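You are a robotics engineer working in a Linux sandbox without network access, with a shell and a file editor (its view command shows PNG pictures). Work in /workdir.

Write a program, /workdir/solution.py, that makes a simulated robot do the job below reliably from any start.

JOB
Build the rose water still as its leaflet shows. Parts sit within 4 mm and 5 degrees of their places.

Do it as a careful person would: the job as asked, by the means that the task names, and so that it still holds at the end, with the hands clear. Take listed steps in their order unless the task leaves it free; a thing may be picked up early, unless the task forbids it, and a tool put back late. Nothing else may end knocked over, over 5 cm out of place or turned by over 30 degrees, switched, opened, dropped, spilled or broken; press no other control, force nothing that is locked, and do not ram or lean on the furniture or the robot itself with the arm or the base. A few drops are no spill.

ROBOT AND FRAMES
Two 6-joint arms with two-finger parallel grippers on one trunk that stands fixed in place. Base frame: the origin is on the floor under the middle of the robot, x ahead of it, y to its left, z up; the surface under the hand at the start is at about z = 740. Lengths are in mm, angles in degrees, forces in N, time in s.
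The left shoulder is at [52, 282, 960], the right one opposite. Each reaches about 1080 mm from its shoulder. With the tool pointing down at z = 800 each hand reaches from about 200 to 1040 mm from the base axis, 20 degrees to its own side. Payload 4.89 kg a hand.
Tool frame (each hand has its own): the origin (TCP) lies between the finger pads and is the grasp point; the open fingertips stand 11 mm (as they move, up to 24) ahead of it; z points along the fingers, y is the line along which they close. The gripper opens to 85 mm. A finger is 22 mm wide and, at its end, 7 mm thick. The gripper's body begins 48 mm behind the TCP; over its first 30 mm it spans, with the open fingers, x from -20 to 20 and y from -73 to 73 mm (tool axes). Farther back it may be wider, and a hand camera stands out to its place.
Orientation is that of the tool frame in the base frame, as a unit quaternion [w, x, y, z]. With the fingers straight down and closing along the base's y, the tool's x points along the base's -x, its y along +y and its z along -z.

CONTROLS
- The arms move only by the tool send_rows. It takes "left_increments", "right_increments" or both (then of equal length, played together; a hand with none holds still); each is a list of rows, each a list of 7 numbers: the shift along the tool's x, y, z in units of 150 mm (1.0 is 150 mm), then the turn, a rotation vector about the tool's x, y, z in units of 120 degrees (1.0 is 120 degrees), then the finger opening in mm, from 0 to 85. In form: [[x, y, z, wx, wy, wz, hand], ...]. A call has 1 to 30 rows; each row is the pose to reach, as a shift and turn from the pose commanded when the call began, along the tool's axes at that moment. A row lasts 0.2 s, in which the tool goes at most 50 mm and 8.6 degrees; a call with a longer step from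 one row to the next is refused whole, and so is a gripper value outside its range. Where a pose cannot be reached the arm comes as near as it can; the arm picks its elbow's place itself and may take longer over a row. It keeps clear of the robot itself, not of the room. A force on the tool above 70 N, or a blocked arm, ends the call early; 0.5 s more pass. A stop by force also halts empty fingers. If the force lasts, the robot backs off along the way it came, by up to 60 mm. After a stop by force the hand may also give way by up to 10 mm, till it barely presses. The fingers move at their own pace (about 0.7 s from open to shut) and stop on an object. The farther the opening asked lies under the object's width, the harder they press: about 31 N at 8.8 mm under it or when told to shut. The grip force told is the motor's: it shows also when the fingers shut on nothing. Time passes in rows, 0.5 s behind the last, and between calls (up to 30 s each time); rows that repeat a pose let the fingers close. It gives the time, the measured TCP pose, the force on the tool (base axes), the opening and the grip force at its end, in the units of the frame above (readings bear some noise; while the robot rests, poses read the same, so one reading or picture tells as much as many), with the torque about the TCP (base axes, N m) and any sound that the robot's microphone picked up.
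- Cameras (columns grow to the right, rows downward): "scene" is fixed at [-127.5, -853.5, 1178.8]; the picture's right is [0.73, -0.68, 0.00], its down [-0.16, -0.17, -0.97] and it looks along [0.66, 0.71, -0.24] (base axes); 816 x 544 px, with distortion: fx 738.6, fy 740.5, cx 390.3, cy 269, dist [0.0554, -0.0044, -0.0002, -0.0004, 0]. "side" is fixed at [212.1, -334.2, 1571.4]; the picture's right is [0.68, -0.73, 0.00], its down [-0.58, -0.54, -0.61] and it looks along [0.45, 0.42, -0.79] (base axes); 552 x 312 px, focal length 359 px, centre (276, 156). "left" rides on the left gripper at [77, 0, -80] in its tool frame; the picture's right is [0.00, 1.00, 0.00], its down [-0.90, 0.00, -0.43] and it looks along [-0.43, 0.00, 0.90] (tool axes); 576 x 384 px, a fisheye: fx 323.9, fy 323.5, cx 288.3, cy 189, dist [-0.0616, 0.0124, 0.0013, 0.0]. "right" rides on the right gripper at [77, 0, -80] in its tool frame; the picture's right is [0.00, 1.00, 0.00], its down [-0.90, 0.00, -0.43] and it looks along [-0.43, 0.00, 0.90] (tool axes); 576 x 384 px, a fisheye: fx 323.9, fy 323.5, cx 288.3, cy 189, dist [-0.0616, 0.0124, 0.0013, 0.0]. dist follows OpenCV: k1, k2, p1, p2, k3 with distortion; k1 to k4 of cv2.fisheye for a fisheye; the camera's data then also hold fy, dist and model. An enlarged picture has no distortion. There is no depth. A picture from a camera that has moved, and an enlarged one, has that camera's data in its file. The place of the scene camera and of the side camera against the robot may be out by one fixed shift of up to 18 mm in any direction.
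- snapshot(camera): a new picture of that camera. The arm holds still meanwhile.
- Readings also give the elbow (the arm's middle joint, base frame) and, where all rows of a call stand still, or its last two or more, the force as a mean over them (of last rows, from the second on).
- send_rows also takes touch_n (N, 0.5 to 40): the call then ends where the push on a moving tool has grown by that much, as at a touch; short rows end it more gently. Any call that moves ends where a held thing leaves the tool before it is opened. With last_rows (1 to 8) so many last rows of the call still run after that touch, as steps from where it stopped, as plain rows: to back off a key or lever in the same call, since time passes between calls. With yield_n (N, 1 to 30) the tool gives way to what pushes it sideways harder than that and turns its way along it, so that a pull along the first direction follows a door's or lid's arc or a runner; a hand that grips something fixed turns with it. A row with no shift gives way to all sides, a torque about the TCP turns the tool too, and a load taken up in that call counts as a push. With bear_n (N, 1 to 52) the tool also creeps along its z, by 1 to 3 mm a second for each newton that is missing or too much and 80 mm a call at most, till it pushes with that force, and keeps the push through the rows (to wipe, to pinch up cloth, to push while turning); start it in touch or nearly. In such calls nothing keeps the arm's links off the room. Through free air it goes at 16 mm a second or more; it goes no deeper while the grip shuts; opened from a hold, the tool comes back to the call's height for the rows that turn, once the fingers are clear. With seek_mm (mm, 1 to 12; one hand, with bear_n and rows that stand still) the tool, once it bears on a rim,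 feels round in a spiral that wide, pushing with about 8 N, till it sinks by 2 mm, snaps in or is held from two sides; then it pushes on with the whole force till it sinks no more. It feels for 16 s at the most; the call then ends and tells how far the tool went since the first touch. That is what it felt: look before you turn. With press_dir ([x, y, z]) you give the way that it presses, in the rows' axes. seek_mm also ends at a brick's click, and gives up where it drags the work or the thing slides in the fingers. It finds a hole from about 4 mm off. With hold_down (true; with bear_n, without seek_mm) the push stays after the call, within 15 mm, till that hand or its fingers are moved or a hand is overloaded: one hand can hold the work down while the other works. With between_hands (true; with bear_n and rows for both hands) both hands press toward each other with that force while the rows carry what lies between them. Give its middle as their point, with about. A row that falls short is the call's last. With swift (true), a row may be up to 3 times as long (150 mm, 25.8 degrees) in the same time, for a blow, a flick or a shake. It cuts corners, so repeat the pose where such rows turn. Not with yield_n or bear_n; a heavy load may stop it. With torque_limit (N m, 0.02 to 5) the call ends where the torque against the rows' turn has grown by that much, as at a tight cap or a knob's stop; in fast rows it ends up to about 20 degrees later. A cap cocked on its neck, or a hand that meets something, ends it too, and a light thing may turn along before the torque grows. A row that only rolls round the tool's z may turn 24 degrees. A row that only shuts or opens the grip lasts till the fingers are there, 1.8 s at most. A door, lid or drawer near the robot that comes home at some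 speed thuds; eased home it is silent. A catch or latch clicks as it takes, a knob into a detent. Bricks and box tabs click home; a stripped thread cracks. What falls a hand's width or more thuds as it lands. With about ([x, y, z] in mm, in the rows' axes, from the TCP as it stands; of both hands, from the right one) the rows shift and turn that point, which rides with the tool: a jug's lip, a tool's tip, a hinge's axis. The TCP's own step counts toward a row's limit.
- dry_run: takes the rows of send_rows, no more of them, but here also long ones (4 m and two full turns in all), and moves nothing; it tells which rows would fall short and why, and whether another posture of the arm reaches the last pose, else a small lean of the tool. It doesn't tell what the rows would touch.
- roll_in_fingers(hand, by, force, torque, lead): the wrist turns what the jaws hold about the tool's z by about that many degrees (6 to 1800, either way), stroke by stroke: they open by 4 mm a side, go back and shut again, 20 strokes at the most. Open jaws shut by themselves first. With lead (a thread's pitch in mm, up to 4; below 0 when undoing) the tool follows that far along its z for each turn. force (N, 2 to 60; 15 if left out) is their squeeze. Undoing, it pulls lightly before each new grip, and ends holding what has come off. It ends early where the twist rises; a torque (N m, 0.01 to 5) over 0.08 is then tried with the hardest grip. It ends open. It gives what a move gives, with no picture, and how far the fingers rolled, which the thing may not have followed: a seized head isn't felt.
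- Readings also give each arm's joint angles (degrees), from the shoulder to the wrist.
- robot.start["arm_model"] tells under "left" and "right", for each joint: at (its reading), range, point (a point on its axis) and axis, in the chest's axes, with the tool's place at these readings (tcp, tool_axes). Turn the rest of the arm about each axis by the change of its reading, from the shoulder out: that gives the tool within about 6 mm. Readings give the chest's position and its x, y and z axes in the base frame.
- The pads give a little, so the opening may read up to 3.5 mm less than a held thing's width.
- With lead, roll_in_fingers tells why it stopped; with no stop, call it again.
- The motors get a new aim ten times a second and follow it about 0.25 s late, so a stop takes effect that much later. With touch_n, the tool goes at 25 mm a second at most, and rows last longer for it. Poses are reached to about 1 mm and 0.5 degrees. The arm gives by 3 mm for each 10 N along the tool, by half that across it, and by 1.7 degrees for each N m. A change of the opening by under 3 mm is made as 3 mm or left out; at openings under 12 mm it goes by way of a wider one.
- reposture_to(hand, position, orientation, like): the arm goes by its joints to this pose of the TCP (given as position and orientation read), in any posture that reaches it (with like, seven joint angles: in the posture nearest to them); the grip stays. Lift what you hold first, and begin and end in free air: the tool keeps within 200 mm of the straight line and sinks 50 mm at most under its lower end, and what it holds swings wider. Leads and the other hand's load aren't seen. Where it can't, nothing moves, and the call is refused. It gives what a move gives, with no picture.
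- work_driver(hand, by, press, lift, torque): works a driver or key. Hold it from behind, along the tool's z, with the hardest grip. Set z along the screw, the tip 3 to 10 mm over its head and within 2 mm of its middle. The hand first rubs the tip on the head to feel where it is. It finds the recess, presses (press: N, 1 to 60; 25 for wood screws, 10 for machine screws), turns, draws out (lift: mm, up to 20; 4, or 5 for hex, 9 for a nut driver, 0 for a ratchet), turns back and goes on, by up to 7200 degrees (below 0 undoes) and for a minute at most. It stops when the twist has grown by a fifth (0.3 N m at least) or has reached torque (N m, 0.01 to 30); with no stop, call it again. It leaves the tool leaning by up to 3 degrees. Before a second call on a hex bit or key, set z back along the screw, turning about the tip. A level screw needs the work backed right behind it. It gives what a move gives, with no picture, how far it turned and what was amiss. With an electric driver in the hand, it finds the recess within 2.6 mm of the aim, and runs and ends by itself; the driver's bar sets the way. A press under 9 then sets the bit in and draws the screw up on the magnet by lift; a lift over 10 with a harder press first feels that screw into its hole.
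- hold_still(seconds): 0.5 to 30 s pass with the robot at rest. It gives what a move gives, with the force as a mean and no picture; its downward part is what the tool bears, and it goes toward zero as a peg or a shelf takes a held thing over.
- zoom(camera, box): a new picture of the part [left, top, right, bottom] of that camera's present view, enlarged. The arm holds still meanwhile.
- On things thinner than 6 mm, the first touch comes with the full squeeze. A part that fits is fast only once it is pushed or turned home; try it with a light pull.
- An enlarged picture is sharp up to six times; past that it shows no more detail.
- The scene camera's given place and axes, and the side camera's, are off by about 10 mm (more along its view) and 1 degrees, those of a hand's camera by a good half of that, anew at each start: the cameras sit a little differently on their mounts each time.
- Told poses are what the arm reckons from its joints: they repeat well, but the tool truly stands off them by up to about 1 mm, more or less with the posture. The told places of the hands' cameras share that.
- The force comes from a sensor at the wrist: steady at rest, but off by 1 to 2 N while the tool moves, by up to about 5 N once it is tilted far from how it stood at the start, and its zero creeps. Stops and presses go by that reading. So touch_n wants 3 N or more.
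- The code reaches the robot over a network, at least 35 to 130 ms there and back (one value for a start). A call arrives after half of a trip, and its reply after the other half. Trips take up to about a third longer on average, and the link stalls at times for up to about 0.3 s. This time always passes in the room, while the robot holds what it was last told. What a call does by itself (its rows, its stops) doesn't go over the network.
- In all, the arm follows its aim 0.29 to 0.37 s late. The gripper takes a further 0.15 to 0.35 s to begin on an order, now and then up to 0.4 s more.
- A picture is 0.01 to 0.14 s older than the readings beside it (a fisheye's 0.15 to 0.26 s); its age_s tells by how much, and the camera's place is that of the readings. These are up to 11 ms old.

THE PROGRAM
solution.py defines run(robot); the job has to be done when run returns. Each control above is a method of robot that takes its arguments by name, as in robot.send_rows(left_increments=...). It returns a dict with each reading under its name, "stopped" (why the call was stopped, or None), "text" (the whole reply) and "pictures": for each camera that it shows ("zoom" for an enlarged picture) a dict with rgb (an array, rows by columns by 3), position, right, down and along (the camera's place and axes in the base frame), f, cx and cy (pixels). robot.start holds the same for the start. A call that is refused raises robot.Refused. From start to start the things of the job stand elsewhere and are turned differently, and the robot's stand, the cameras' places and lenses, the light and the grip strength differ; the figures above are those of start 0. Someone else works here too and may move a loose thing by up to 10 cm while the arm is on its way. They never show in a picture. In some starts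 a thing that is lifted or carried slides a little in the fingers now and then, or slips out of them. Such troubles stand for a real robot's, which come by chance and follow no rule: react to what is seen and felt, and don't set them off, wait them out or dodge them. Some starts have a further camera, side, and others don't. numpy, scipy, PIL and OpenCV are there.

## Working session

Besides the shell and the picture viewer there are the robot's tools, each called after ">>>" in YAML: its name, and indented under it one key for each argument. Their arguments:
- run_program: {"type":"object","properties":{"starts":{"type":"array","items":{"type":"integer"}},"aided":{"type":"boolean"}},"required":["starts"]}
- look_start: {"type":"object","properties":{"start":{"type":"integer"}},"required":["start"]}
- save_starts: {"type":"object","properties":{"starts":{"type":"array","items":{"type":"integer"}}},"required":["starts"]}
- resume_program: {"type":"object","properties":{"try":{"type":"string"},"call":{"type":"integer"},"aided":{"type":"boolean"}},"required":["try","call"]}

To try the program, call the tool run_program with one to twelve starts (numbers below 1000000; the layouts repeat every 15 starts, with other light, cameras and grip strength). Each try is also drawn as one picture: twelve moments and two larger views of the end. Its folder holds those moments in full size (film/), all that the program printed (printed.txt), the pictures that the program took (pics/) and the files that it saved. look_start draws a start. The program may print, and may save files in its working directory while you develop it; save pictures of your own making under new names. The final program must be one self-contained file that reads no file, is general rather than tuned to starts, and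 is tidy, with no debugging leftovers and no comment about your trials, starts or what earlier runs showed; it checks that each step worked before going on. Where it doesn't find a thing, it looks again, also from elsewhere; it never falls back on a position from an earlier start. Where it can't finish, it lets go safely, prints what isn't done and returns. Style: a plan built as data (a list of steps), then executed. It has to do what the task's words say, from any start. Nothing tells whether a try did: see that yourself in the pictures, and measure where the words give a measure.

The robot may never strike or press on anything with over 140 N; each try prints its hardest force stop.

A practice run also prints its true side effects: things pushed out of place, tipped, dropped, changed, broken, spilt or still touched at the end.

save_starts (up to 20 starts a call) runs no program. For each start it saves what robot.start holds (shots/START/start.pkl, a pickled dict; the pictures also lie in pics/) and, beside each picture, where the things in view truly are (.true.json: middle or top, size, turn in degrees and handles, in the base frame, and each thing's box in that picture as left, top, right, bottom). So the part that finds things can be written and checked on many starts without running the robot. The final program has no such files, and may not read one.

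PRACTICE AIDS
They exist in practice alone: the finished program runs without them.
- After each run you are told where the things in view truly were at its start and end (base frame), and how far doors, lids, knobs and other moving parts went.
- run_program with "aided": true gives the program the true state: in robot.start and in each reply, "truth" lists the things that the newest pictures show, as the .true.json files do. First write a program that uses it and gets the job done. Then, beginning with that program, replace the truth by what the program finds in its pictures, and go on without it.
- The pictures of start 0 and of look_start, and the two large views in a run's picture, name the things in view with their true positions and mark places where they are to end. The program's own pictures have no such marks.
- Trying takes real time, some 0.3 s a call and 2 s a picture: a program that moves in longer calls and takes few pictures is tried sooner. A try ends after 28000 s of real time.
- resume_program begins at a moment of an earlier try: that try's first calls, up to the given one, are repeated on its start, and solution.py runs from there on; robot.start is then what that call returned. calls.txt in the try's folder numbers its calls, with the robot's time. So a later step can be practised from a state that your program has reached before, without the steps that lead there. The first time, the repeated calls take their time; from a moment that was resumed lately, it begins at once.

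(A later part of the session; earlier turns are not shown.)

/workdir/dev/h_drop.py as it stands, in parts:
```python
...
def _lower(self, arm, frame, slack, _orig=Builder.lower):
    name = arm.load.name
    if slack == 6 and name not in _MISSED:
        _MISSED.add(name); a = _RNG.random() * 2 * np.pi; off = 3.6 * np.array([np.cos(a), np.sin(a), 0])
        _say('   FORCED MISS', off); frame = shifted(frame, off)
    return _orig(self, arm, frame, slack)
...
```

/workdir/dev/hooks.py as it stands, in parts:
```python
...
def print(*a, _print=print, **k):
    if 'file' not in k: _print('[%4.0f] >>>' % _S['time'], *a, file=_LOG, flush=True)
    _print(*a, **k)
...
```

```bash
cd /workdir && for s in 0 1 2; do echo == $s; grep -E "PICK|FORCED|lower:|SEEK|>>>|STOPPED|PUSHED" runs/016_start$s/log.txt | sed -e 's/cost.*//' -e 's/force.*call/call/' | cut -c8-150 | awk '/PICK/{printf "\n"} {printf "%s |", $0}' | sed -e 's/  */ /g' -e 's/FORCED MISS//' | cut -c1-330; echo; done
```

```text
== 0

PICK boiler left |  [-2.9 2.1 0. ] | lower: 4.8 above, call 59 | STOPPED send_rows stopped in row 6 (left hand): the held thing left the tool; the commanded pose is now the call 88 | PUSHED boiler 2.6 -> 0.2 |
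PICK flask left |  [-2.1 -2.9 0. ] | lower: 1.2 above, call 109 |
PICK column left |  [ 0.9 -3.5 0. ] | lower: 0.8 above, call 129 |
PICK funnel right |>>> Setback: the funnel is not where it was seen. |
PICK funnel right |  [3.3 1.4 0. ] | lower: 12.0 above, call 186 | STOPPED send_rows stopped in row 3 (right hand): it sank and bears again, or is held from two sides; the com call 187 | SEEK [ -3.7 -0.5 -12.2] [-1. 0.8 1.6] time: 399.1 left_position: [450.0, 650.6, 1100.3] left_orientation: [0.001, 0.001, 1.0, 0.0] left_ |
PICK basket left |  [ 1.2 -3.4 0. ] | lower: 1.0 above, call 208 |
PICK dome left |  [ 1.1 -3.4 0. ] | lower: 8.5 above, call 230 | STOPPED send_rows stopped in row 3 (left hand): it sank and bears again, or is held from two sides; the comm call 231 | SEEK [ 1.5 3.9 -8.3] [-1.1 -0.2 0.1] time: 507.1 left_position: [738.1, 160.0, 933.3] left_orientation: [-0.004, 0.143, 0.99, 0.0] left_co |
PICK shelf right |  [2.6 2.5 0. ] | lower: 15.6 above, call 256 | STOPPED send_rows stopped in row 3 (right hand): it sank and bears again, or is held from two sides; the com call 257 | SEEK [ -3.1 -2.7 -16.4] [-1.6 0.9 0.8] time: 563.2 left_position: [449.7, 650.3, 1100.2] left_orientation: [0.0, -0.001, 1.0, 0.001] left |
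PICK cup left |  [0.1 3.6 0. ] | lower: 7.4 above, call 280 | STOPPED send_rows stopped in row 3 (left hand): it sank and bears again, or is held from two sides; the comm call 281 | SEEK [-0.5 -3.9 -7. ] [0.4 0.1 0.3] time: 621.2 left_position: [761.9, 33.9, 892.2] left_orientation: [-0.005, 0.131, 0.991, 0.002] left_con |
PICK coil right |  [-0.5 3.6 0. ] | lower: 14.8 above, call 303 | STOPPED send_rows stopped in row 7 (right hand): the held thing left the tool; the commanded pose is now the call 338 | PUSHED coil 8.4 -> -0.2 |
PICK neck left |  [3.6 0.2 0. ] | lower: 11.7 above, call 362 | STOPPED send_rows stopped in row 3 (left hand): it sank and bears again, or is held from two sides; the comm call 363 | SEEK [-2.9 -0.5 -5.4] [ 0. 0.7 -0.6] time: 781.5 left_position: [748.7, 102.0, 970.4] left_orientation: [0.005, 0.623, 0.782, -0.005] left | PUSHE
PICK neck left | lower: 0.6 above, call 480 |
PICK thermometer right |  [0.3 3.6 0. ] | lower: 33.1 above, call 503 | SEEK [ 0.7 -1.3 -33.3] [-3. 2.2 7.5] time: 1049.6 left_position: [450.3, 650.2, 1101.2] left_orientation: [0.002, -0.001, 1.0, -0.001] |>>> The still is built. |

== 1

PICK boiler left |  [0.8 3.5 0. ] | lower: 5.9 above, call 58 | STOPPED send_rows stopped in row 3 (left hand): it sank and bears again, or is held from two sides; the comm call 59 | SEEK [-4.1 -1.5 -2.9] [ 0.2 -1. -1. ] time: 147.6 left_position: [613.4, 52.2, 839.4] left_orientation: [0.008, 0.103, 0.995, -0.002] left_ |
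PICK flask right |>>> Setback: the flask is not where it was seen. |
PICK flask right |  [ 3.4 -1.3 0. ] | lower: 4.6 above, call 129 | SEEK [ 2.6 2.1 -3.1] [-3.5 -0.2 6.6] time: 314.4 left_position: [448.6, 650.9, 1099.9] left_orientation: [0.001, 0.0, 1.0, 0.0] left_conta |
PICK column left |  [-1.5 -3.3 0. ] | lower: 9.3 above, call 156 | STOPPED send_rows stopped in row 3 (left hand): it sank and bears again, or is held from two sides; the comm call 157 | SEEK [ 1.5 2.6 -8.1] [ 0.2 -0.8 0.2] time: 371.2 left_position: [618.3, 48.9, 870.0] left_orientation: [-0.126, 0.13, 0.983, 0.018] left_c |
PICK funnel right |  [3.2 1.7 0. ] | lower: 13.0 above, call 180 | STOPPED send_rows stopped in row 3 (right hand): it sank and bears again, or is held from two sides; the com call 181 | SEEK [ -2.6 -1.7 -12.3] [-0.1 -0.6 -0.2] time: 425.6 left_position: [449.3, 649.8, 1099.4] left_orientation: [0.0, 0.002, 1.0, -0.002] left |
PICK basket left |  [-2.8 -2.3 0. ] | lower: 1.2 above, call 204 |
PICK dome left |  [-2.8 2.2 0. ] | lower: 8.6 above, call 226 | SEEK [ 2.8 3.2 -3. ] [ 2.3 -4.1 7. ] time: 543.5 left_position: [615.2, 55.8, 936.7] left_orientation: [0.001, 0.115, 0.993, -0.001] left_ |>>> Setback: the dome did not meet its seat as it should. | lower: 1.2 above, call 239 |
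PICK shelf right |  [0.1 3.6 0. ] | lower: 15.7 above, call 263 | STOPPED send_rows stopped in row 3 (right hand): it sank and bears again, or is held from two sides; the com call 264 | SEEK [ -0.3 -3.5 -15.8] [-1.9 -1.3 1.9] time: 619.5 left_position: [450.1, 649.5, 1100.1] left_orientation: [0.002, -0.001, 1.0, 0.0] left |
PICK cup right |  [2.6 2.5 0. ] | lower: 7.4 above, call 285 | STOPPED send_rows stopped in row 3 (right hand): it sank and bears again, or is held from two sides; the com call 286 | SEEK [-3. -1.9 -7. ] [ 0.1 -1. 0. ] time: 667.3 left_position: [450.1, 649.4, 1100.1] left_orientation: [0.002, -0.001, 1.0, 0.0] left_co |
PICK coil right |  [-3.5 -0.7 0. ] | lower: 16.0 above, call 307 | STOPPED send_rows stopped in row 6 (right hand): the held thing left the tool; the commanded pose is now the call 340 | PUSHED coil 9.3 -> 1.1 |
PICK neck left |  [3. 2. 0.] | lower: 1.2 above, call 364 |
PICK thermometer right |  [-1.6 -3.2 0. ] | lower: 34.9 above, call 391 | STOPPED send_rows stopped in row 3 (right hand): it sank and bears again, or is held from two sides; the com call 392 | SEEK [ -0.5 3.4 -34.1] [ 0.4 -0.9 -1.2] time: 872.6 left_position: [450.2, 650.0, 1100.0] left_orientation: [-0.002, 0.003, 1.0, -0.004]

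== 2

PICK boiler left |  [-2.5 2.6 0. ] | lower: 5.2 above, call 59 |
PICK flask left |  [2.4 2.7 0. ] | lower: 3.8 above, call 86 | SEEK [-0.2 -3.6 -4. ] [-0.2 4.5 6.9] time: 207.3 left_position: [568.8, -54.6, 822.3] left_orientation: [0.0, -0.12, 0.993, 0.005] left_co |
PICK column left |  [-2.7 2.3 0. ] | lower: 7.2 above, call 113 | SEEK [-1.6 -2.4 -8.5] [5.7 0.1 6.3] time: 277.7 left_position: [658.6, -140.7, 868.4] left_orientation: [0.002, 0.247, 0.969, 0.002] left_co |
PICK funnel right |  [0.4 3.6 0. ] | lower: 12.9 above, call 141 | STOPPED send_rows stopped in row 3 (right hand): it sank and bears again, or is held from two sides; the com call 142 | SEEK [ -2.5 -2.6 -12.4] [-0.1 -0.7 0.3] time: 344.4 left_position: [450.2, 650.8, 1100.2] left_orientation: [0.003, -0.004, 1.0, -0.002] l |
PICK basket left |  [-3.3 1.5 0. ] | lower: 0.2 above, call 168 |
PICK dome left |  [-1.6 -3.2 0. ] | lower: 0.3 above, call 189 |
PICK shelf right |  [-2.9 -2.1 0. ] | lower: 15.6 above, call 212 | STOPPED send_rows stopped in row 3 (right hand): it sank and bears again, or is held from two sides; the com call 213 | SEEK [ 1.9 2. -16.1] [ 0.2 -0.3 -0.5] time: 505.5 left_position: [450.1, 649.6, 1100.0] left_orientation: [0.002, -0.001, 1.0, 0.002] le |
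PICK cup right |  [1.4 3.3 0. ] | lower: 6.6 above, call 235 | STOPPED send_rows stopped in row 3 (right hand): it sank and bears again, or is held from two sides; the com call 236 | SEEK [ 0.1 -3. -6.9] [ 0.4 -0.2 -0.6] time: 558.3 left_position: [450.1, 649.6, 1100.0] left_orientation: [0.002, -0.001, 1.0, 0.002] left_ |
PICK coil right |  [-3.6 -0.1 0. ] | lower: 20.2 above, call 256 | STOPPED send_rows stopped in row 3 (right hand): it sank and bears again, or is held from two sides; the com call 257 | SEEK [ 4.5 1.9 -6.7] [-0.5 -0.8 -0.1] time: 613.9 left_position: [450.3, 649.6, 1099.9] left_orientation: [0.002, -0.001, 1.0, 0.002] left_ | S
PICK neck left |  [3.5 1. 0. ] | lower: 2.6 above, call 309 | PUSHED neck 2.7 -> -1.0 |
PICK thermometer right |  [1.2 3.4 0. ] | lower: 0.3 above, call 360 |>>> The still is built. |
```

```bash
cd /workdir && sed -n '/PICK coil/,/PICK thermo/p' runs/016_start2/log.txt | cut -c1-210 | tail -n +7; echo; sed -n '/PICK neck/,/PICK thermo/p' runs/016_start0/log.txt | cut -c1-210 | tail -n +7;  sed -n '/PICK boiler/,/PICK flask/p' runs/016_start0/log.txt | cut -c1-210 | tail -n +7
```

```text
[ 595]    fit050 sight_seats cup    sup 0.74* n130 d[ 0.  -0.1  0.1] a0.0 err [-0.6  0.5 -0.5] tilt 0
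[ 597]    FORCED MISS [-3.6 -0.1  0. ]
[ 601]    lower: 20.2 above, force [ 0.6 -0.6  0.4] call 256
[ 614]    STOPPED send_rows stopped in row 3 (right hand): it sank and bears again, or is held from two sides; the com call 257
[ 615]    SEEK [ 4.5  1.9 -6.7] [-0.5 -0.8 -0.1] time: 613.9 left_position: [450.3, 649.6, 1099.9] left_orientation: [0.002, -0.001, 1.0, 0.002] left_contact_force: [0.3, 0.0, 0.4] left_mean force: [0.1, -0.1, 
[ 621]    press 13.5:4(1) 13.4:12(1) 13.2:-0(1)
[ 656]    STOPPED send_rows stopped in row 2 (right hand): the force on the tool passed its limit at 70 N (the reading call 286
[ 656]    press 18.9:4(0) 18.7:12(1) 16.4:15(0) 12.4:16(1) 11.3:21(0) 6.3:22(0) 5.2:26(3) 5.1:35(3) 4.9:43(4)
[ 661]    PUSHED coil 13.2 -> 0.3
[ 662]    fit051 sight_fitted coil   sup 0.73/0.86* n108 d[-0.8 -0.5  2.2] a2.0 err [-0.4  0.   1.3] tilt 2
[ 662] PICK neck left cost 0.2 tilt 0 call 290 real 789
[ 678]    fit052 sight_part  neck   sup 0.61*/0.61 n228 d[-0.2 -0.3  0.4] a0.2 err [-0.  -0.7 -0.5] tilt 0
[ 687]    fit053 sight_part  neck   sup 0.58*/0.57 n217 d[-0.2  0.1  0.4] a0.0 err [-0.2 -0.6 -0.5] tilt 0
[ 692]    held width 11.7 force [ 0.1 -0.3 -0.4]
[ 700]    fit054 sight_load  neck   sup 0.60*/0.61/0.62/0.61 n172 d[ 0.4 -0.3  0. ] a0.4 err [-0.6  0.2 -0.7] tilt 0
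[ 700]    fit055 sight_seats base   sup 0.48*/0.48 n877 d[-0.5 -0.9  0.9] a0.3 err [0.3 0.6 1. ] tilt 0
[ 700]    fit056 sight_seats coil   sup 0.39* n106 d[-0.6  0.2 -0.2] a0.0 err [-0.9 -0.4 -1.1] tilt 0
[ 700]    fit057 sight_seats dome   sup 0.53* n146 d[ 0.1 -1.1  0.6] a0.0 err [-0.1  0.  -0.3] tilt 0
[ 704]    FORCED MISS [3.5 1.  0. ]
[ 708]    lower: 2.6 above, force [ 0.4 -0.1  0.4] call 309
[ 714]    press 2.6:5(1) 2.6:12(1) 2.5:20(3)
[ 748]    press 3.1:10(1) 2.9:17(0) 2.9:24(3) 2.3:32(4) 2.2:38(4) 2.2:45(3) 2.2:52(4) 2.1:59(3)
[ 753]    PUSHED neck 2.7 -> -1.0
[ 754]    fit058 sight_fitted neck   sup 0.50/0.63* n148 d[0.9 0.2 2.2] a2.6 err [-0.1  0.5  1.3] tilt 3
[ 754] PICK thermometer right cost 2.8 tilt 31 call 340 real 958

[ 770]    fit067 sight_seats coil   sup 0.51* n98 d[ 0.1  0.8 -0.8] a0.0 err [ 1.1 -1.5 -1. ] tilt 0
[ 770]    fit068 sight_seats dome   sup 0.52* n156 d[0.3 0.4 0.5] a0.0 err [ 0.4 -0.1  0.2] tilt 0
[ 773]    FORCED MISS [3.6 0.2 0. ]
[ 776]    lower: 11.7 above, force [-0.2  0.7  1.3] call 362
[ 782]    STOPPED send_rows stopped in row 3 (left hand): it sank and bears again, or is held from two sides; the comm call 363
[ 783]    SEEK [-2.9 -0.5 -5.4] [ 0.   0.7 -0.6] time: 781.5 left_position: [748.7, 102.0, 970.4] left_orientation: [0.005, 0.623, 0.782, -0.005] left_contact_force: [0.0, 0.8, 0.4] left_mean force: [-0.68, 0.5
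[ 790]    press 6.2:3(1) 6.1:11(2) 5.9:16(3)
[ 823]    press 8.5:4(1) 8.5:12(1) 8.3:18(1) 8.3:26(2) 8.2:33(1) 8.1:40(2) 7.8:47(2) 7.8:53(3)
[ 828]    PUSHED neck 6.1 -> 4.3
[ 829]    fit069 sight_fitted neck   sup 0.30/0.38* n166 d[-0.7 -0.1  2.1] a2.1 err [-0.9 -0.9 -4.2] tilt 2
[ 840]    fit070 inspect     neck   sup 0.36/0.56* n430 d[0.7 0.5 6.1] a7.3 err [ 0.5 -0.3 -0.1] tilt 7
[ 840]    fit071 inspect     neck   sup 0.24/0.54* n432 d[ 0.7  0.6 -1.9] a7.2 err [ 0.5 -0.2 -0.1] tilt 7
[ 869]    press 8.3:4(1) 8.2:11(1) 8.1:18(2) 8.0:27(2) 7.7:34(1) 7.6:40(2) 7.6:47(1) 7.5:54(2)
[ 874]    PUSHED neck 6.1 -> 4.4
[ 875]    fit072 sight_fitted neck   sup 0.29/0.36* n159 d[-1.6  1.4  2.1] a0.6 err [-1.8  0.5 -4.2] tilt 1
[ 886]    fit073 inspect     neck   sup 0.36/0.53* n436 d[0.9 0.7 6.6] a6.9 err [ 0.7 -0.1  0.3] tilt 7
[ 886]    fit074 inspect     neck   sup 0.24/0.53* n436 d[ 0.9  0.7 -1.4] a6.9 err [ 0.7 -0.1  0.3] tilt 7
[ 915]    press 8.6:4(0) 8.4:9(0) 7.9:19(1) 7.8:27(3) 7.8:34(1) 7.8:41(2) 7.7:48(4) 7.7:55(2)
[ 920]    PUSHED neck 6.6 -> 4.4
[ 921]    fit075 sight_fitted neck   sup 0.31*/0.29 n154 d[-0.  -0.7 -0.1] a0.1 err [-0.2 -1.5 -6.3] tilt 0
[ 932]    fit076 inspect     neck   sup 0.35/0.52* n430 d[0.9 0.3 6.3] a7.1 err [ 0.7 -0.5  0.1] tilt 7
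[ 932]    fit077 inspect     neck   sup 0.23/0.51* n433 d[ 0.9  0.3 -1.7] a7.1 err [ 0.7 -0.5  0.1] tilt 7
[ 932] >>> Setback: the neck does not go home.
[ 932] LOCATE neck call 459
[ 943]    fit078 inspect     neck   sup 0.36/0.53* n435 d[0.9 0.4 6.4] a7.1 err [ 0.7 -0.4  0.2] tilt 7
[ 943]    LOCATED neck err [ 0.7 -0.4  0.2] tilt 7 z 173 true tilt 7
[ 943] PICK neck left cost 0.2 tilt 7 call 465 real 1208
[ 952]    fit079 sight_part  neck   sup 0.60*/0.60 n216 d[ 0.3 -0.1  0.5] a0.2 err [ 1.  -0.5  0.7] tilt 7
[ 960]    fit080 sight_part  neck   sup 0.59*/0.59 n207 d[-0.5  0.   0.6] a0.1 err [ 0.5 -0.5  0.8] tilt 7
[ 965]    held width 12.0 force [ 0.5 -0.5 -0.9]
[ 969]    fit081 sight_load  neck   sup 0.56*/0.58/0.57/0.58 n186 d[ 0.3 -0.4  0.6] a0.2 err [ 0.6 -0.3  0.6] tilt 0
[ 969]    fit082 sight_seats base   sup 0.48*/0.48 n1032 d[ 0.2 -0.3 -0.9] a0.0 err [ 1.2 -1.3 -0.1] tilt 0
[ 969]    fit083 sight_seats coil   sup 0.54* n94 d[-0.1  0.4 -0.4] a0.0 err [ 1.3 -1.5 -0.6] tilt 0
[ 969]    fit084 sight_seats dome   sup 0.55* n157 d[ 0.2 -0.3  0.5] a0.0 err [ 0.8 -0.8  0.2] tilt 0
[ 976]    lower: 0.6 above, force [0.4 0.1 0.4] call 480
[ 983]    fit085 sight_fitted neck   sup 0.53*/0.56 n217 d[-0.1  0.3  0.7] a0.1 err [1.  0.2 0.4] tilt 0
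[ 983] PICK thermometer right cost 3.0 tilt 21 call 484 real 1249
[ 140]    FORCED MISS [-2.9  2.1  0. ]
[ 143]    lower: 4.8 above, force [ 1.7 -1.7 -1.2] call 59
[ 151]    press 4.9:1(3) 3.5:6(6) 2.8:12(4) 2.6:-0(4)
[ 192]    STOPPED send_rows stopped in row 6 (left hand): the held thing left the tool; the commanded pose is now the  call 88
[ 192]    press 4.3:5(1) 3.6:12(2) 4.2:20(3) 3.9:29(5) 3.6:35(3) 3.3:36(2) 1.6:46(3) 0.6:52(2) 4.2:6(2)
[ 199]    PUSHED boiler 2.6 -> 0.2
[ 200]    fit006 sight_fitted boiler sup 0.82*/0.83 n299 d[-0.1  0.8  1.4] a0.1 err [ 0.4 -0.1  0.6] tilt 0
[ 200] PICK flask left cost 0.1 tilt 0 call 94 real 264
```

```bash
cd /workdir && sed -n '/FORCED DROP/,$p' runs/016_start6/log.txt | cut -c1-330 | head -24; echo; sed -n '/FORCED DROP dome/,$p' runs/016_start5/log.txt | cut -c1-200 | head -20
```

```text
[ 131] FORCED DROP boiler [525.5 250.2 789.5] tilt 10
[ 133] >>> Setback: the boiler slipped out of the fingers.
[ 133] LOCATE boiler call 56
[ 142]    fit003 inspect     boiler sup 0.05*/0.06 n608 d[2.2 1.6 0. ] a0.5 err [-30.9   8.1  48. ] tilt 10
[ 163]    SHORT left rows 14 [-0.5 33.3  1.1] [10.6 -0.1 10.3] at [ 383.9  340.6 1078.9] joints [-52.0, -51.3, 0.0, 136.0, 77.6, 45.3, -99.6] model [-49.1 -66.5 141.3  85.5  46.  -74.8] call 71 | ht_width: 84.9 right_grasp_force: 0.0 right_joint angles: [-47.6, -7.8, 0.0, 103.6, 95.9, 90.1, -47.7] right_elbow: [25.9, -373.1, 138
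[ 163] >>> Setback: the left hand was stopped on its way.
[ 163] LOCATE boiler call 71
[ 173]    fit004 inspect     boiler sup 0.06*/0.05 n605 d[ 5.9 -4.6 -0. ] a3.1 err [-27.2   1.9  48. ] tilt 10
[ 195]    SHORT left rows 14 [-0.8 33.6  1.3] [10.6 -0.1 10.3] at [ 384.4  340.7 1079. ] joints [-52.0, -51.2, 0.0, 136.0, 77.8, 45.3, -99.5] model [-49.1 -66.5 141.3  85.5  46.  -74.8] call 87 | h: 84.9 right_grasp_force: 0.0 right_joint angles: [-47.6, -7.8, 0.0, 103.6, 95.9, 90.1, -47.7] right_elbow: [25.9, -373.1, 1381.0] le
[ 195] >>> Setback: the left hand was stopped on its way.
[ 195] LOCATE boiler call 87
[ 205]    fit005 inspect     boiler sup 0.06*/0.06 n605 d[ 6.2 -4.   0.2] a0.7 err [-26.9   2.5  48.2] tilt 10
[ 226]    SHORT left rows 14 [-1.4 32.   0.9] [10.3  0.2 10.2] at [ 383.7  339.3 1079.7] joints [-51.4, -51.6, 0.0, 136.0, 78.5, 45.6, -98.4] model [-49.1 -66.5 141.3  85.5  46.  -74.8] call 102 | ht_width: 84.9 right_grasp_force: 0.1 right_joint angles: [-47.6, -7.8, 0.0, 103.6, 95.9, 90.1, -47.7] right_elbow: [25.9, -373.1, 13
[ 226] >>> Setback: the left hand was stopped on its way.
[ 226] LOCATE boiler call 102
[ 236]    fit006 inspect     boiler sup 0.04*/0.05 n608 d[-0.   0.2  0. ] a1.3 err [-33.2   6.6  48. ] tilt 10
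[ 257]    SHORT left rows 14 [-1.8 31.4  0.5] [10.2  0.4 10.1] at [ 383.4  338.8 1080.2] joints [-51.3, -51.7, 0.0, 136.0, 78.6, 45.6, -97.9] model [-49.1 -66.5 141.3  85.5  46.  -74.8] call 117 | ht_width: 84.9 right_grasp_force: 0.0 right_joint angles: [-47.6, -7.8, 0.0, 103.6, 95.9, 90.1, -47.7] right_elbow: [25.9, -373.1, 13
[ 257] >>> Setback: the left hand was stopped on its way.
[ 257] LOCATE boiler call 117
[ 267]    fit007 inspect     boiler sup 0.04*/0.05 n606 d[ 0.3 -0.   0.6] a1.5 err [-32.8   6.4  48.7] tilt 10
[ 288]    SHORT left rows 14 [-0.8 32.3  0.6] [10.4  0.2 10.5] at [ 383.3  339.8 1079.5] joints [-51.6, -51.6, 0.0, 136.0, 78.2, 45.6, -98.8] model [-49.1 -66.5 141.3  85.5  46.  -74.8] call 132 | h: 84.9 right_grasp_force: 0.0 right_joint angles: [-47.6, -7.8, 0.0, 103.6, 95.9, 90.1, -47.7] right_elbow: [25.9, -373.1, 1381.0] l
[ 288] >>> Setback: the left hand was stopped on its way.
[ 288] LOCATE boiler call 132
[ 298]    fit008 inspect     boiler sup 0.04*/0.05 n602 d[ 2.9 -3.3 -0. ] a0.0 err [-30.2   3.2  48. ] tilt 10

[ 726] FORCED DROP dome [1006.1  232.1  770.6] tilt 8
[ 728] >>> Setback: the dome slipped out of the fingers.
[ 728] LOCATE dome call 341
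[ 728] >>> Setback: no free way for the left hand.
[ 728] LOCATE dome call 341
[ 728] >>> Setback: no free way for the left hand.
[ 728] LOCATE dome call 341
[ 728] >>> Setback: no free way for the left hand.
[ 728] LOCATE dome call 341
[ 728] >>> Setback: no free way for the left hand.
[ 728] LOCATE dome call 341
[ 728] >>> Setback: no free way for the left hand.
[ 728] LOCATE dome call 341
[ 728] >>> Setback: no free way for the left hand.
[ 728] LOCATE dome call 341
[ 728] >>> Setback: no free way for the left hand.
[ 728] LOCATE dome call 341
[ 728] >>> Setback: no free way for the left hand.
[ 728] >>> Cannot go on: the dome could not be fitted.
[ 728] >>> While withdrawing: no free way for the left hand.
```

```bash
cd /workdir && sed -n '/FORCED DROP funnel/,$p' runs/016_start3/log.txt | cut -c1-200 | head -16; echo; sed -n '/FORCED DROP dome/,$p' runs/016_start7/log.txt | cut -c1-200 | head -14; echo;  sed -n '/FORCED DROP therm/,$p' runs/016_start4/log.txt | cut -c1-200 | grep -v "sup 0.[01]" | head -40; grep -h "FORCED DROP\|LOCATED" runs/016_start[3-7]/log.txt | uniq -f2 | cut -c1-120
```

```text
[ 612] FORCED DROP funnel [771.3  63.9 878.4] tilt 16
[ 614] >>> Setback: the funnel slipped out of the fingers.
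[ 614] LOCATE funnel call 292
[ 623]    fit067 inspect     funnel sup 0.07*/0.09 n248 d[ 5.1 -3.9  0.9] a2.1 err [ 6.3  1.3 -0.2] tilt 16
[ 646]    finds068 funnel 5 views 0.56@762,0/180 0.15@757,-3/65 0.14@761,0/66 0.14@757,-4/65 0.13@765,2/65 truth [772.0, 68.0, 894.0] 16
[ 665]    fit069 inspect     funnel sup 0.57*/0.57 n194 d[-0.4  0.1  0.7] a0.0 err [ -10.2  -68.8 -138.8] tilt 180
[ 665]    fit070 inspect     funnel sup 0.11*/0.13 n271 d[ 0.7 -2.  -0.4] a3.2 err [ -14.   -73.8 -142.5] tilt 66
[ 665]    fit071 inspect     funnel sup 0.13/0.18* n257 d[ 0.   0.4 -8.3] a3.8 err [ -10.4  -66.6 -150.5] tilt 63
[ 665]    fit072 inspect     funnel sup 0.14*/0.15 n226 d[-0.9  0.  -0.4] a0.8 err [ -15.7  -72.8 -142.6] tilt 66
[ 665]    fit073 inspect     funnel sup 0.14*/0.16 n270 d[ 1.4 -3.3 -0.7] a2.0 err [  -5.   -69.1 -142.9] tilt 66
[ 665]    fit074 inspect     funnel sup 0.14*/0.16 n257 d[5.2 0.7 0.5] a0.0 err [ -14.7  -69.1 -139.1] tilt 0
[ 665]    LOCATED funnel err [ -10.2  -68.8 -138.8] tilt 180 z 1 true tilt 16
[ 665] >>> Setback: the funnel cannot be reached.
[ 665] LOCATE funnel call 316
[ 682]    fit075 inspect     funnel sup 0.62*/0.62 n194 d[ 0.   0.  -0.1] a0.0 err [ -10.2  -68.8 -138.9] tilt 180
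[ 682]    LOCATED funnel err [ -10.2  -68.8 -138.9] tilt 180 z 1 true tilt 16

[ 421] FORCED DROP dome [1086.4  400.4  903.3] tilt 0
[ 424] >>> Setback: the dome slipped out of the fingers.
[ 424] LOCATE dome call 193
[ 440]    fit040 inspect     dome   sup 0.00*/0.00 n343 d[ 0.3 -0.1  0.2] a0.0 err [-11.1  34.9 168. ] tilt 0
[ 456]    finds041 dome 5 views 0.28@1110,387/115 0.28@1105,373/115 0.23@1114,383/116 0.19@1088,387/90 0.17@1094,375/89 truth [1099.0, 374.0, 764.0] 118
[ 465]    fit042 inspect     dome   sup 0.30*/0.29 n219 d[1.5 2.8 0.3] a1.4 err [12.7 16.4  0.4] tilt 116
[ 465]    fit043 inspect     dome   sup 0.27*/0.28 n217 d[-0.4  0.9  0.3] a0.9 err [5.7 0.1 0.5] tilt 116
[ 465]    fit044 inspect     dome   sup 0.21*/0.23 n203 d[-0.8  2.7 -1.1] a0.8 err [14.4 12.2 -0.9] tilt 116
[ 465]    fit045 inspect     dome   sup 0.12*/0.11 n347 d[2.3 3.5 0.1] a0.5 err [-7.8 16.9  5.3] tilt 90
[ 465]    fit046 inspect     dome   sup 0.21*/0.21 n313 d[ 0.1 -1.4  0.7] a7.9 err [-4.6  0.2  5.9] tilt 90
[ 465]    fit047 inspect     dome   sup 0.15*/0.14 n342 d[-0.1  3.4  0.6] a4.0 err [-10.   10.6   5.8] tilt 90
[ 488]    finds048 dome 11 views 0.39@1100,372/116 0.28@1110,387/116 0.27@1110,374/115 0.19@1103,382/115 0.17@1089,368/90 truth [1099.0, 374.0, 764.0] 118
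[ 500]    fit049 inspect     dome   sup 0.54/0.63* n237 d[-0.4  1.3  0.5] a1.3 err [ 1.1 -0.4  0.7] tilt 117
[ 500]    fit050 inspect     dome   sup 0.28*/0.30 n212 d[1.2 2.7 0.7] a1.1 err [12.2 16.5  0.9] tilt 116

[ 909] FORCED DROP thermometer [ 889.1 -218.8  910.4] tilt 80
[ 912] >>> Setback: the thermometer slipped out of the fingers.
[ 912] LOCATE thermometer call 409
[ 945]    finds085 thermometer 5 views 0.13@1083,-201/71 0.10@1072,-232/70 0.10@1089,-230/71 0.09@1083,-208/70 0.09@1088,-212/180 truth [1099.0, -195.0, 756.0] 90
[ 997]    finds095 thermometer 11 views 0.23@997,750/70 0.19@1019,741/70 0.19@1106,-202/71 0.15@976,725/70 0.15@1006,716/71 truth [1099.0, -195.0, 756.0] 90
[1043]    finds102 thermometer 17 views 0.20@777,659/71 0.19@1106,-202/71 0.18@763,683/70 0.18@760,661/180 0.14@1008,738/71 truth [1099.0, -195.0, 756.0] 90
[1108]    finds108 thermometer 21 views 0.23@1106,-202/71 0.19@854,-30/71 0.18@760,661/180 0.16@777,659/71 0.13@1089,-219/70 truth [1099.0, -195.0, 756.0] 90
[1173]    finds112 thermometer 21 views 0.22@767,589/70 0.21@781,746/70 0.19@773,677/70 0.18@763,672/180 0.18@752,654/71 truth [1099.0, -195.0, 756.0] 90
[1212] >>> Setback: the thermometer is nowhere to be seen.
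[1212] LOCATE thermometer call 562
[1255]    finds125 thermometer 5 views 0.15@1066,-200/70 0.11@1081,-203/71 0.09@1091,-232/71 0.09@1087,-213/180 0.08@1071,-233/71 truth [1099.0, -195.0, 756.0] 90
[1314]    finds133 thermometer 11 views 0.24@996,749/70 0.20@1105,-203/71 0.18@1018,738/71 0.18@993,716/71 0.17@1115,-205/70 truth [1099.0, -195.0, 756.0] 90
[1385]    finds143 thermometer 17 views 0.22@995,749/70 0.20@1105,-203/71 0.17@1020,741/71 0.12@759,669/180 0.11@1104,-228/71 truth [1099.0, -195.0, 756.0] 90
[1466]    finds152 thermometer 21 views 0.23@1105,-203/71 0.18@1035,714/71 0.17@854,-30/70 0.14@1101,-184/70 0.14@1110,-233/70 truth [1099.0, -195.0, 756.0] 90
[1558]    finds161 thermometer 21 views 0.22@764,672/180 0.21@775,747/70 0.19@771,678/70 0.19@753,687/71 0.18@747,745/70 truth [1099.0, -195.0, 756.0] 90
[1600] >>> Setback: the thermometer is nowhere to be seen.
[1600] LOCATE thermometer call 756
[1638]    finds173 thermometer 5 views 0.13@1082,-202/71 0.10@1072,-233/71 0.09@767,-30/71 0.08@1086,-212/180 0.08@1090,-232/71 truth [1099.0, -195.0, 756.0] 90
[1698]    finds181 thermometer 11 views 0.24@995,747/70 0.21@1104,-192/71 0.17@1000,716/71 0.16@993,715/71 0.14@995,725/180 truth [1099.0, -195.0, 756.0] 90
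[1740]    finds187 thermometer 17 views 0.21@1104,-192/71 0.17@1019,745/70 0.16@760,662/180 0.14@1004,725/180 0.12@1106,-227/71 truth [1099.0, -195.0, 756.0] 90
[1800]    finds192 thermometer 21 views 0.24@1106,-202/71 0.17@854,-29/70 0.14@1089,-220/71 0.13@1110,-204/180 0.12@1103,-229/71 truth [1099.0, -195.0, 756.0] 90
[1877]    finds202 thermometer 21 views 0.21@781,746/70 0.19@755,657/71 0.19@773,676/70 0.18@748,746/70 0.17@775,660/70 truth [1099.0, -195.0, 756.0] 90
[1919] >>> Setback: the thermometer is nowhere to be seen.
[1919] LOCATE thermometer call 915
[1960]    finds214 thermometer 5 views 0.14@1070,-197/71 0.13@1084,-193/71 0.10@1091,-231/71 0.09@1073,-233/70 0.09@1086,-207/180 truth [1099.0, -195.0, 756.0] 90
[2019]    finds224 thermometer 11 views 0.26@996,749/70 0.16@1001,717/70 0.16@1009,739/70 0.15@992,715/70 0.14@1157,-529/70 truth [1099.0, -195.0, 756.0] 90
[2067]    finds229 thermometer 17 views 0.22@995,749/70 0.18@760,662/180 0.14@1010,735/70 0.13@1107,-226/71 0.12@1091,-201/70 truth [1099.0, -195.0, 756.0] 90
[2128]    finds234 thermometer 21 views 0.24@1106,-203/71 0.18@854,-29/70 0.14@1087,-218/71 0.13@1111,-214/180 0.13@1106,-229/71 truth [1099.0, -195.0, 756.0] 90
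[2210]    finds244 thermometer 21 views 0.20@781,745/70 0.19@772,678/70 0.19@756,657/71 0.18@748,744/70 0.17@777,729/71 truth [1099.0, -195.0, 756.0] 90
[2251] >>> Setback: the thermometer is nowhere to be seen.
[2251] LOCATE thermometer call 1087
[2292]    finds259 thermometer 5 views 0.14@1066,-200/70 0.11@1084,-192/71 0.09@1091,-232/71 0.09@1072,-233/71 0.09@1044,-173/180 truth [1099.0, -195.0, 756.0] 90
[2347]    finds266 thermometer 11 views 0.24@996,750/70 0.20@1106,-202/71 0.17@1018,740/70 0.16@993,716/71 0.15@1166,-529/70 truth [1099.0, -195.0, 756.0] 90
[2394]    finds273 thermometer 17 views 0.20@995,749/70 0.20@1106,-202/71 0.17@1019,742/70 0.16@780,667/71 0.14@749,669/180 truth [1099.0, -195.0, 756.0] 90
[2458]    finds279 thermometer 21 views 0.23@1106,-202/71 0.18@854,-30/71 0.16@780,667/71 0.16@1101,-185/70 0.14@749,669/180 truth [1099.0, -195.0, 756.0] 90
[2523]    finds283 thermometer 21 views 0.21@781,745/70 0.19@771,679/70 0.19@743,720/70 0.18@748,745/70 0.18@752,655/71 truth [1099.0, -195.0, 756.0] 90
[2562] >>> Setback: the thermometer is nowhere to be seen.
[2562] LOCATE thermometer call 1247
[2605]    finds295 thermometer 5 views 0.13@1066,-210/71 0.12@1087,-196/71 0.09@1073,-233/70 0.09@1084,-195/180 0.08@1088,-230/70 truth [1099.0, -195.0, 756.0] 90
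[2663]    finds305 thermometer 11 views 0.21@995,748/70 0.17@989,715/71 0.15@1164,-529/70 0.15@1004,716/71 0.14@1108,-214/71 truth [1099.0, -195.0, 756.0] 90
[ 174] FORCED DROP flask [804.5  20.2 910.6] tilt 30
[ 480]    LOCATED flask err [0.5 0.3 0.2] tilt 90 z 1 true tilt 90
[ 612] FORCED DROP funnel [771.3  63.9 878.4] tilt 16
[ 665]    LOCATED funnel err [ -10.2  -68.8 -138.8] tilt 180 z 1 true tilt 16
[ 682]    LOCATED funnel err [ -10.2  -68.8 -138.9] tilt 180 z 1 true tilt 16
[ 697]    LOCATED funnel err [  -9.9  -68.9 -139.1] tilt 180 z 1 true tilt 16
[ 712]    LOCATED funnel err [ -10.3  -68.9 -138.6] tilt 180 z 1 true tilt 16
[ 728]    LOCATED funnel err [ -10.1  -68.9 -138.8] tilt 180 z 1 true tilt 16
[ 743]    LOCATED funnel err [ -10.1  -69.  -138.8] tilt 180 z 1 true tilt 16
[ 760]    LOCATED funnel err [ -10.   -68.8 -138.8] tilt 180 z 1 true tilt 16
[ 775]    LOCATED funnel err [ -10.1  -68.8 -138.7] tilt 180 z 1 true tilt 16
[ 139] FORCED DROP boiler [806.7 139.6 829.8] tilt 23
[ 193]    LOCATED boiler err [ 0.1 -0.4 -0. ] tilt 0 z 1 true tilt 0
[ 516] FORCED DROP dome [834.9 314.5 802. ] tilt 17
[ 566]    LOCATED dome err [-0.  -0.6  0.4] tilt 118 z 1 true tilt 118
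[ 909] FORCED DROP thermometer [ 889.1 -218.8  910.4] tilt 80
[3211]    LOCATED thermometer err [  2.5 -39.7   0.1] tilt 90 z 0 true tilt 90
[3221]    LOCATED thermometer err [  2.1 -39.7   0.3] tilt 90 z 1 true tilt 90
[ 224]    LOCATED flask err [-0.2  0.1 -0.4] tilt 0 z 2 true tilt 0
[ 251] FORCED DROP flask [ 805.  -122.6  882.1] tilt 19
[ 300]    LOCATED flask err [-1.3  0.4 -0.2] tilt 90 z 2 true tilt 90
[ 420] FORCED DROP column [583.  359.9 864.7] tilt 0
[ 467]    LOCATED column err [-0.7  0.1 -0.6] tilt 0 z 2 true tilt 0
[ 599] FORCED DROP basket [611.1  92.7 918.6] tilt 0
[ 648]    LOCATED basket err [ 0.1 -1.1 -0.8] tilt 0 z 1 true tilt 0
[ 726] FORCED DROP dome [1006.1  232.1  770.6] tilt 8
[ 131] FORCED DROP boiler [525.5 250.2 789.5] tilt 10
[ 130] FORCED DROP boiler [743.4 246.9 825.5] tilt 0
[ 178]    LOCATED boiler err [ 1.1  0.2 -0.2] tilt 0 z 0 true tilt 0
[ 421] FORCED DROP dome [1086.4  400.4  903.3] tilt 0
[ 500]    LOCATED dome err [ 1.1 -0.4  0.7] tilt 117 z 1 true tilt 118
[ 512]    LOCATED dome err [ 0.9 -0.5  0.9] tilt 117 z 1 true tilt 118
[ 521]    LOCATED dome err [ 1.4 -0.3  0.6] tilt 117 z 1 true tilt 118
[ 530]    LOCATED dome err [ 1.3 -0.4  0.4] tilt 117 z 1 true tilt 118
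[ 538]    LOCATED dome err [ 1.3 -0.2  0.4] tilt 117 z 1 true tilt 118
[ 546]    LOCATED dome err [ 1.3 -0.2  0.5] tilt 117 z 1 true tilt 118
[ 555]    LOCATED dome err [ 1.4 -0.2  0.8] tilt 117 z 1 true tilt 118
[ 563]    LOCATED dome err [ 1.1 -0.5  0.8] tilt 117 z 1 true tilt 118
```

```bash
cd /workdir && cat dev/t11.py dev/layouts.py; python3 - <<'E'
import pickle
s=pickle.load(open('shots/0/start.pkl','rb')); print(s['arm_model']['left'])
E
tail -4 runs/016_start5/calls.txt | cut -c1-300
```

```text
exec(open('dev/common.py').read()); exec(open('dev/layouts.py').read())
def simulate(sc,arms,st):
    n=st.part; goal=sc.goal(st); out=[]
    for k in range(3):
        m=plan_move(sc,arms,n,goal); tg=goal if m.stopover is None else m.stopover
        if not np.isfinite(m.cost): out.append(n[:4]+' NONE'); break
        a,g=m.pick.arm,m.pick.grip; sp=Space(sc,n); pick=sc.frames[n]@m.pick.turn@g.tool
        a.opening=reaching(g); a.load=None; bad=' r1!'*(Space(sc).route(a,backed(pick,HOVERS[-1])) is None)
        a.aim=shifted(pick,sp.lift(n,sc.frames[n])*UP); a.load=Load(n,inverse(g.tool),None); a.opening=g.width; hands=a.hand[0].upper()
        for h in m.handovers:
            bad+=' rg!'*(sp.route(a,h.frame@g.tool) is None); a.aim=aside(a,h.frame@g.tool)[1]; a.load=None
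            bad+=' rp!'*(sp.route(a,downward(450,650*a.linkage.side,1100)) is None); a.aim=downward(450,650*a.linkage.side,1100)
            hands+='(%.0f,%.0f)'%(angle_between((h.frame@g.tool)[:3,2],-UP),angle_between((h.frame@h.grip.tool)[:3,2],-UP))
            a,g=h.arm,h.grip; a.aim=downward(450,650*a.linkage.side,1100); bad+=' rt!'*(sp.route(a,aside(a,h.frame@g.tool)[1]) is None); a.aim=h.frame@g.tool; a.load=Load(n,inverse(g.tool),None); hands+=a.hand[0].upper()
        put=tg@sp.options([a],n,tg,[g],releasing)[0].turn@g.tool
        bad+=' r2!'*(sp.route(a,shifted(put,sp.lift(n,tg)*UP)) is None); a.aim=backed(put,HOVERS[-1]); a.load=None
        out.append('%s %s%.1f %d/%d%s%s'%(n[:4],hands,m.cost,angle_between(pick[:3,2],-UP),angle_between(put[:3,2],-UP),bad,' RELAY'*(m.stopover is not None)))
        sc.frames[n]=tg
        if m.stopover is None: break
    sc.frames[n]=goal; return out
if __name__=='__main__' and 't11' in sys.argv[0]:
  for s in map(int,sys.argv[1:]):
    sc=layout(s); arms=sim_arms(s); out=[]; t0=time.time()
    for a in arms: a.aim=downward(450,650*a.linkage.side,1100)
    for st in PLAN:
        if st.part in sc.frames: out+=simulate(sc,arms,st)
        else: sc.frames[st.part]=sc.goal(st)
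    print(s,'%.0fs'%(time.time()-t0),' | '.join(out),flush=True)
# true layouts for offline planning; leaflet poses from surveys
LEAF={0:(1045,123,-91.7),1:(902,-111,-93.8),6:(1053,-17,-87.2),7:(1145,134,-92.5),9:(1027,46,-90.5),10:(1155,68,-87.3)}
if os.path.exists('/workdir/dev/leaf.json'): LEAF.update({int(k):v for k,v in json.load(open('/workdir/dev/leaf.json')).items()})
def layout(s):
    sc=Scene(); T=truth_of(s)
    if 'neck' in T: T['neck block']=T['neck']@pose((15,0,-50))
    if s%15 in LEAF: x,y,a=LEAF[s%15]; T['leaflet']=pose((x,y,740))@spin(a)
    sc.frames=T; return sc
class Sim:
    def __init__(s,st): s.start=st
def sim_arms(s):
    st=pickle.load(open(f'/workdir/shots/{s%15}/start.pkl','rb')); return [Arm(Sim(st),h) for h in('left','right')]
{'at': [3.23, 19.21, 0.0, 79.9, 99.15, 89.95, 3.27], 'range': [[-170.0, 170.0], [-95.0, 112.0], [0.0, 0.0], [2.0, 164.0], [-66.0, 273.0], [-170.0, 170.0], [-175.0, 175.0]], 'point': [[60.0, 420.0, 0.0], [52.2, 282.2, 0.0], [52.2, 282.2, 0.0], [199.2, 405.1, 401.3], [585.6, 383.3, 339.3], [578.5, 256.5, 339.3], [678.4, 250.8, 239.4]], 'axis': [[0.0, 0.0, -1.0], [0.0564, 0.9984, 0.0], [0.0, 0.0, 0.0], [0.0564, 0.9984, 0.0], [-0.0564, -0.9984, 0.0], [0.9984, -0.0564, 0.0007], [-0.0007, 0.0009, 1.0]], 'slides': [False, False, False, False, False, False, False], 'tcp': [678.5, 250.6, 97.3], 'tool_axes': [[-1.0, -0.0007, -0.0007], [-0.0007, 1.0, -0.0009], [0.0007, -0.0009, -1.0]]}
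338 721.7 s send_rows
339 723.9 s send_rows
340 725.8 s send_rows
341 728.1 s send_rows
```

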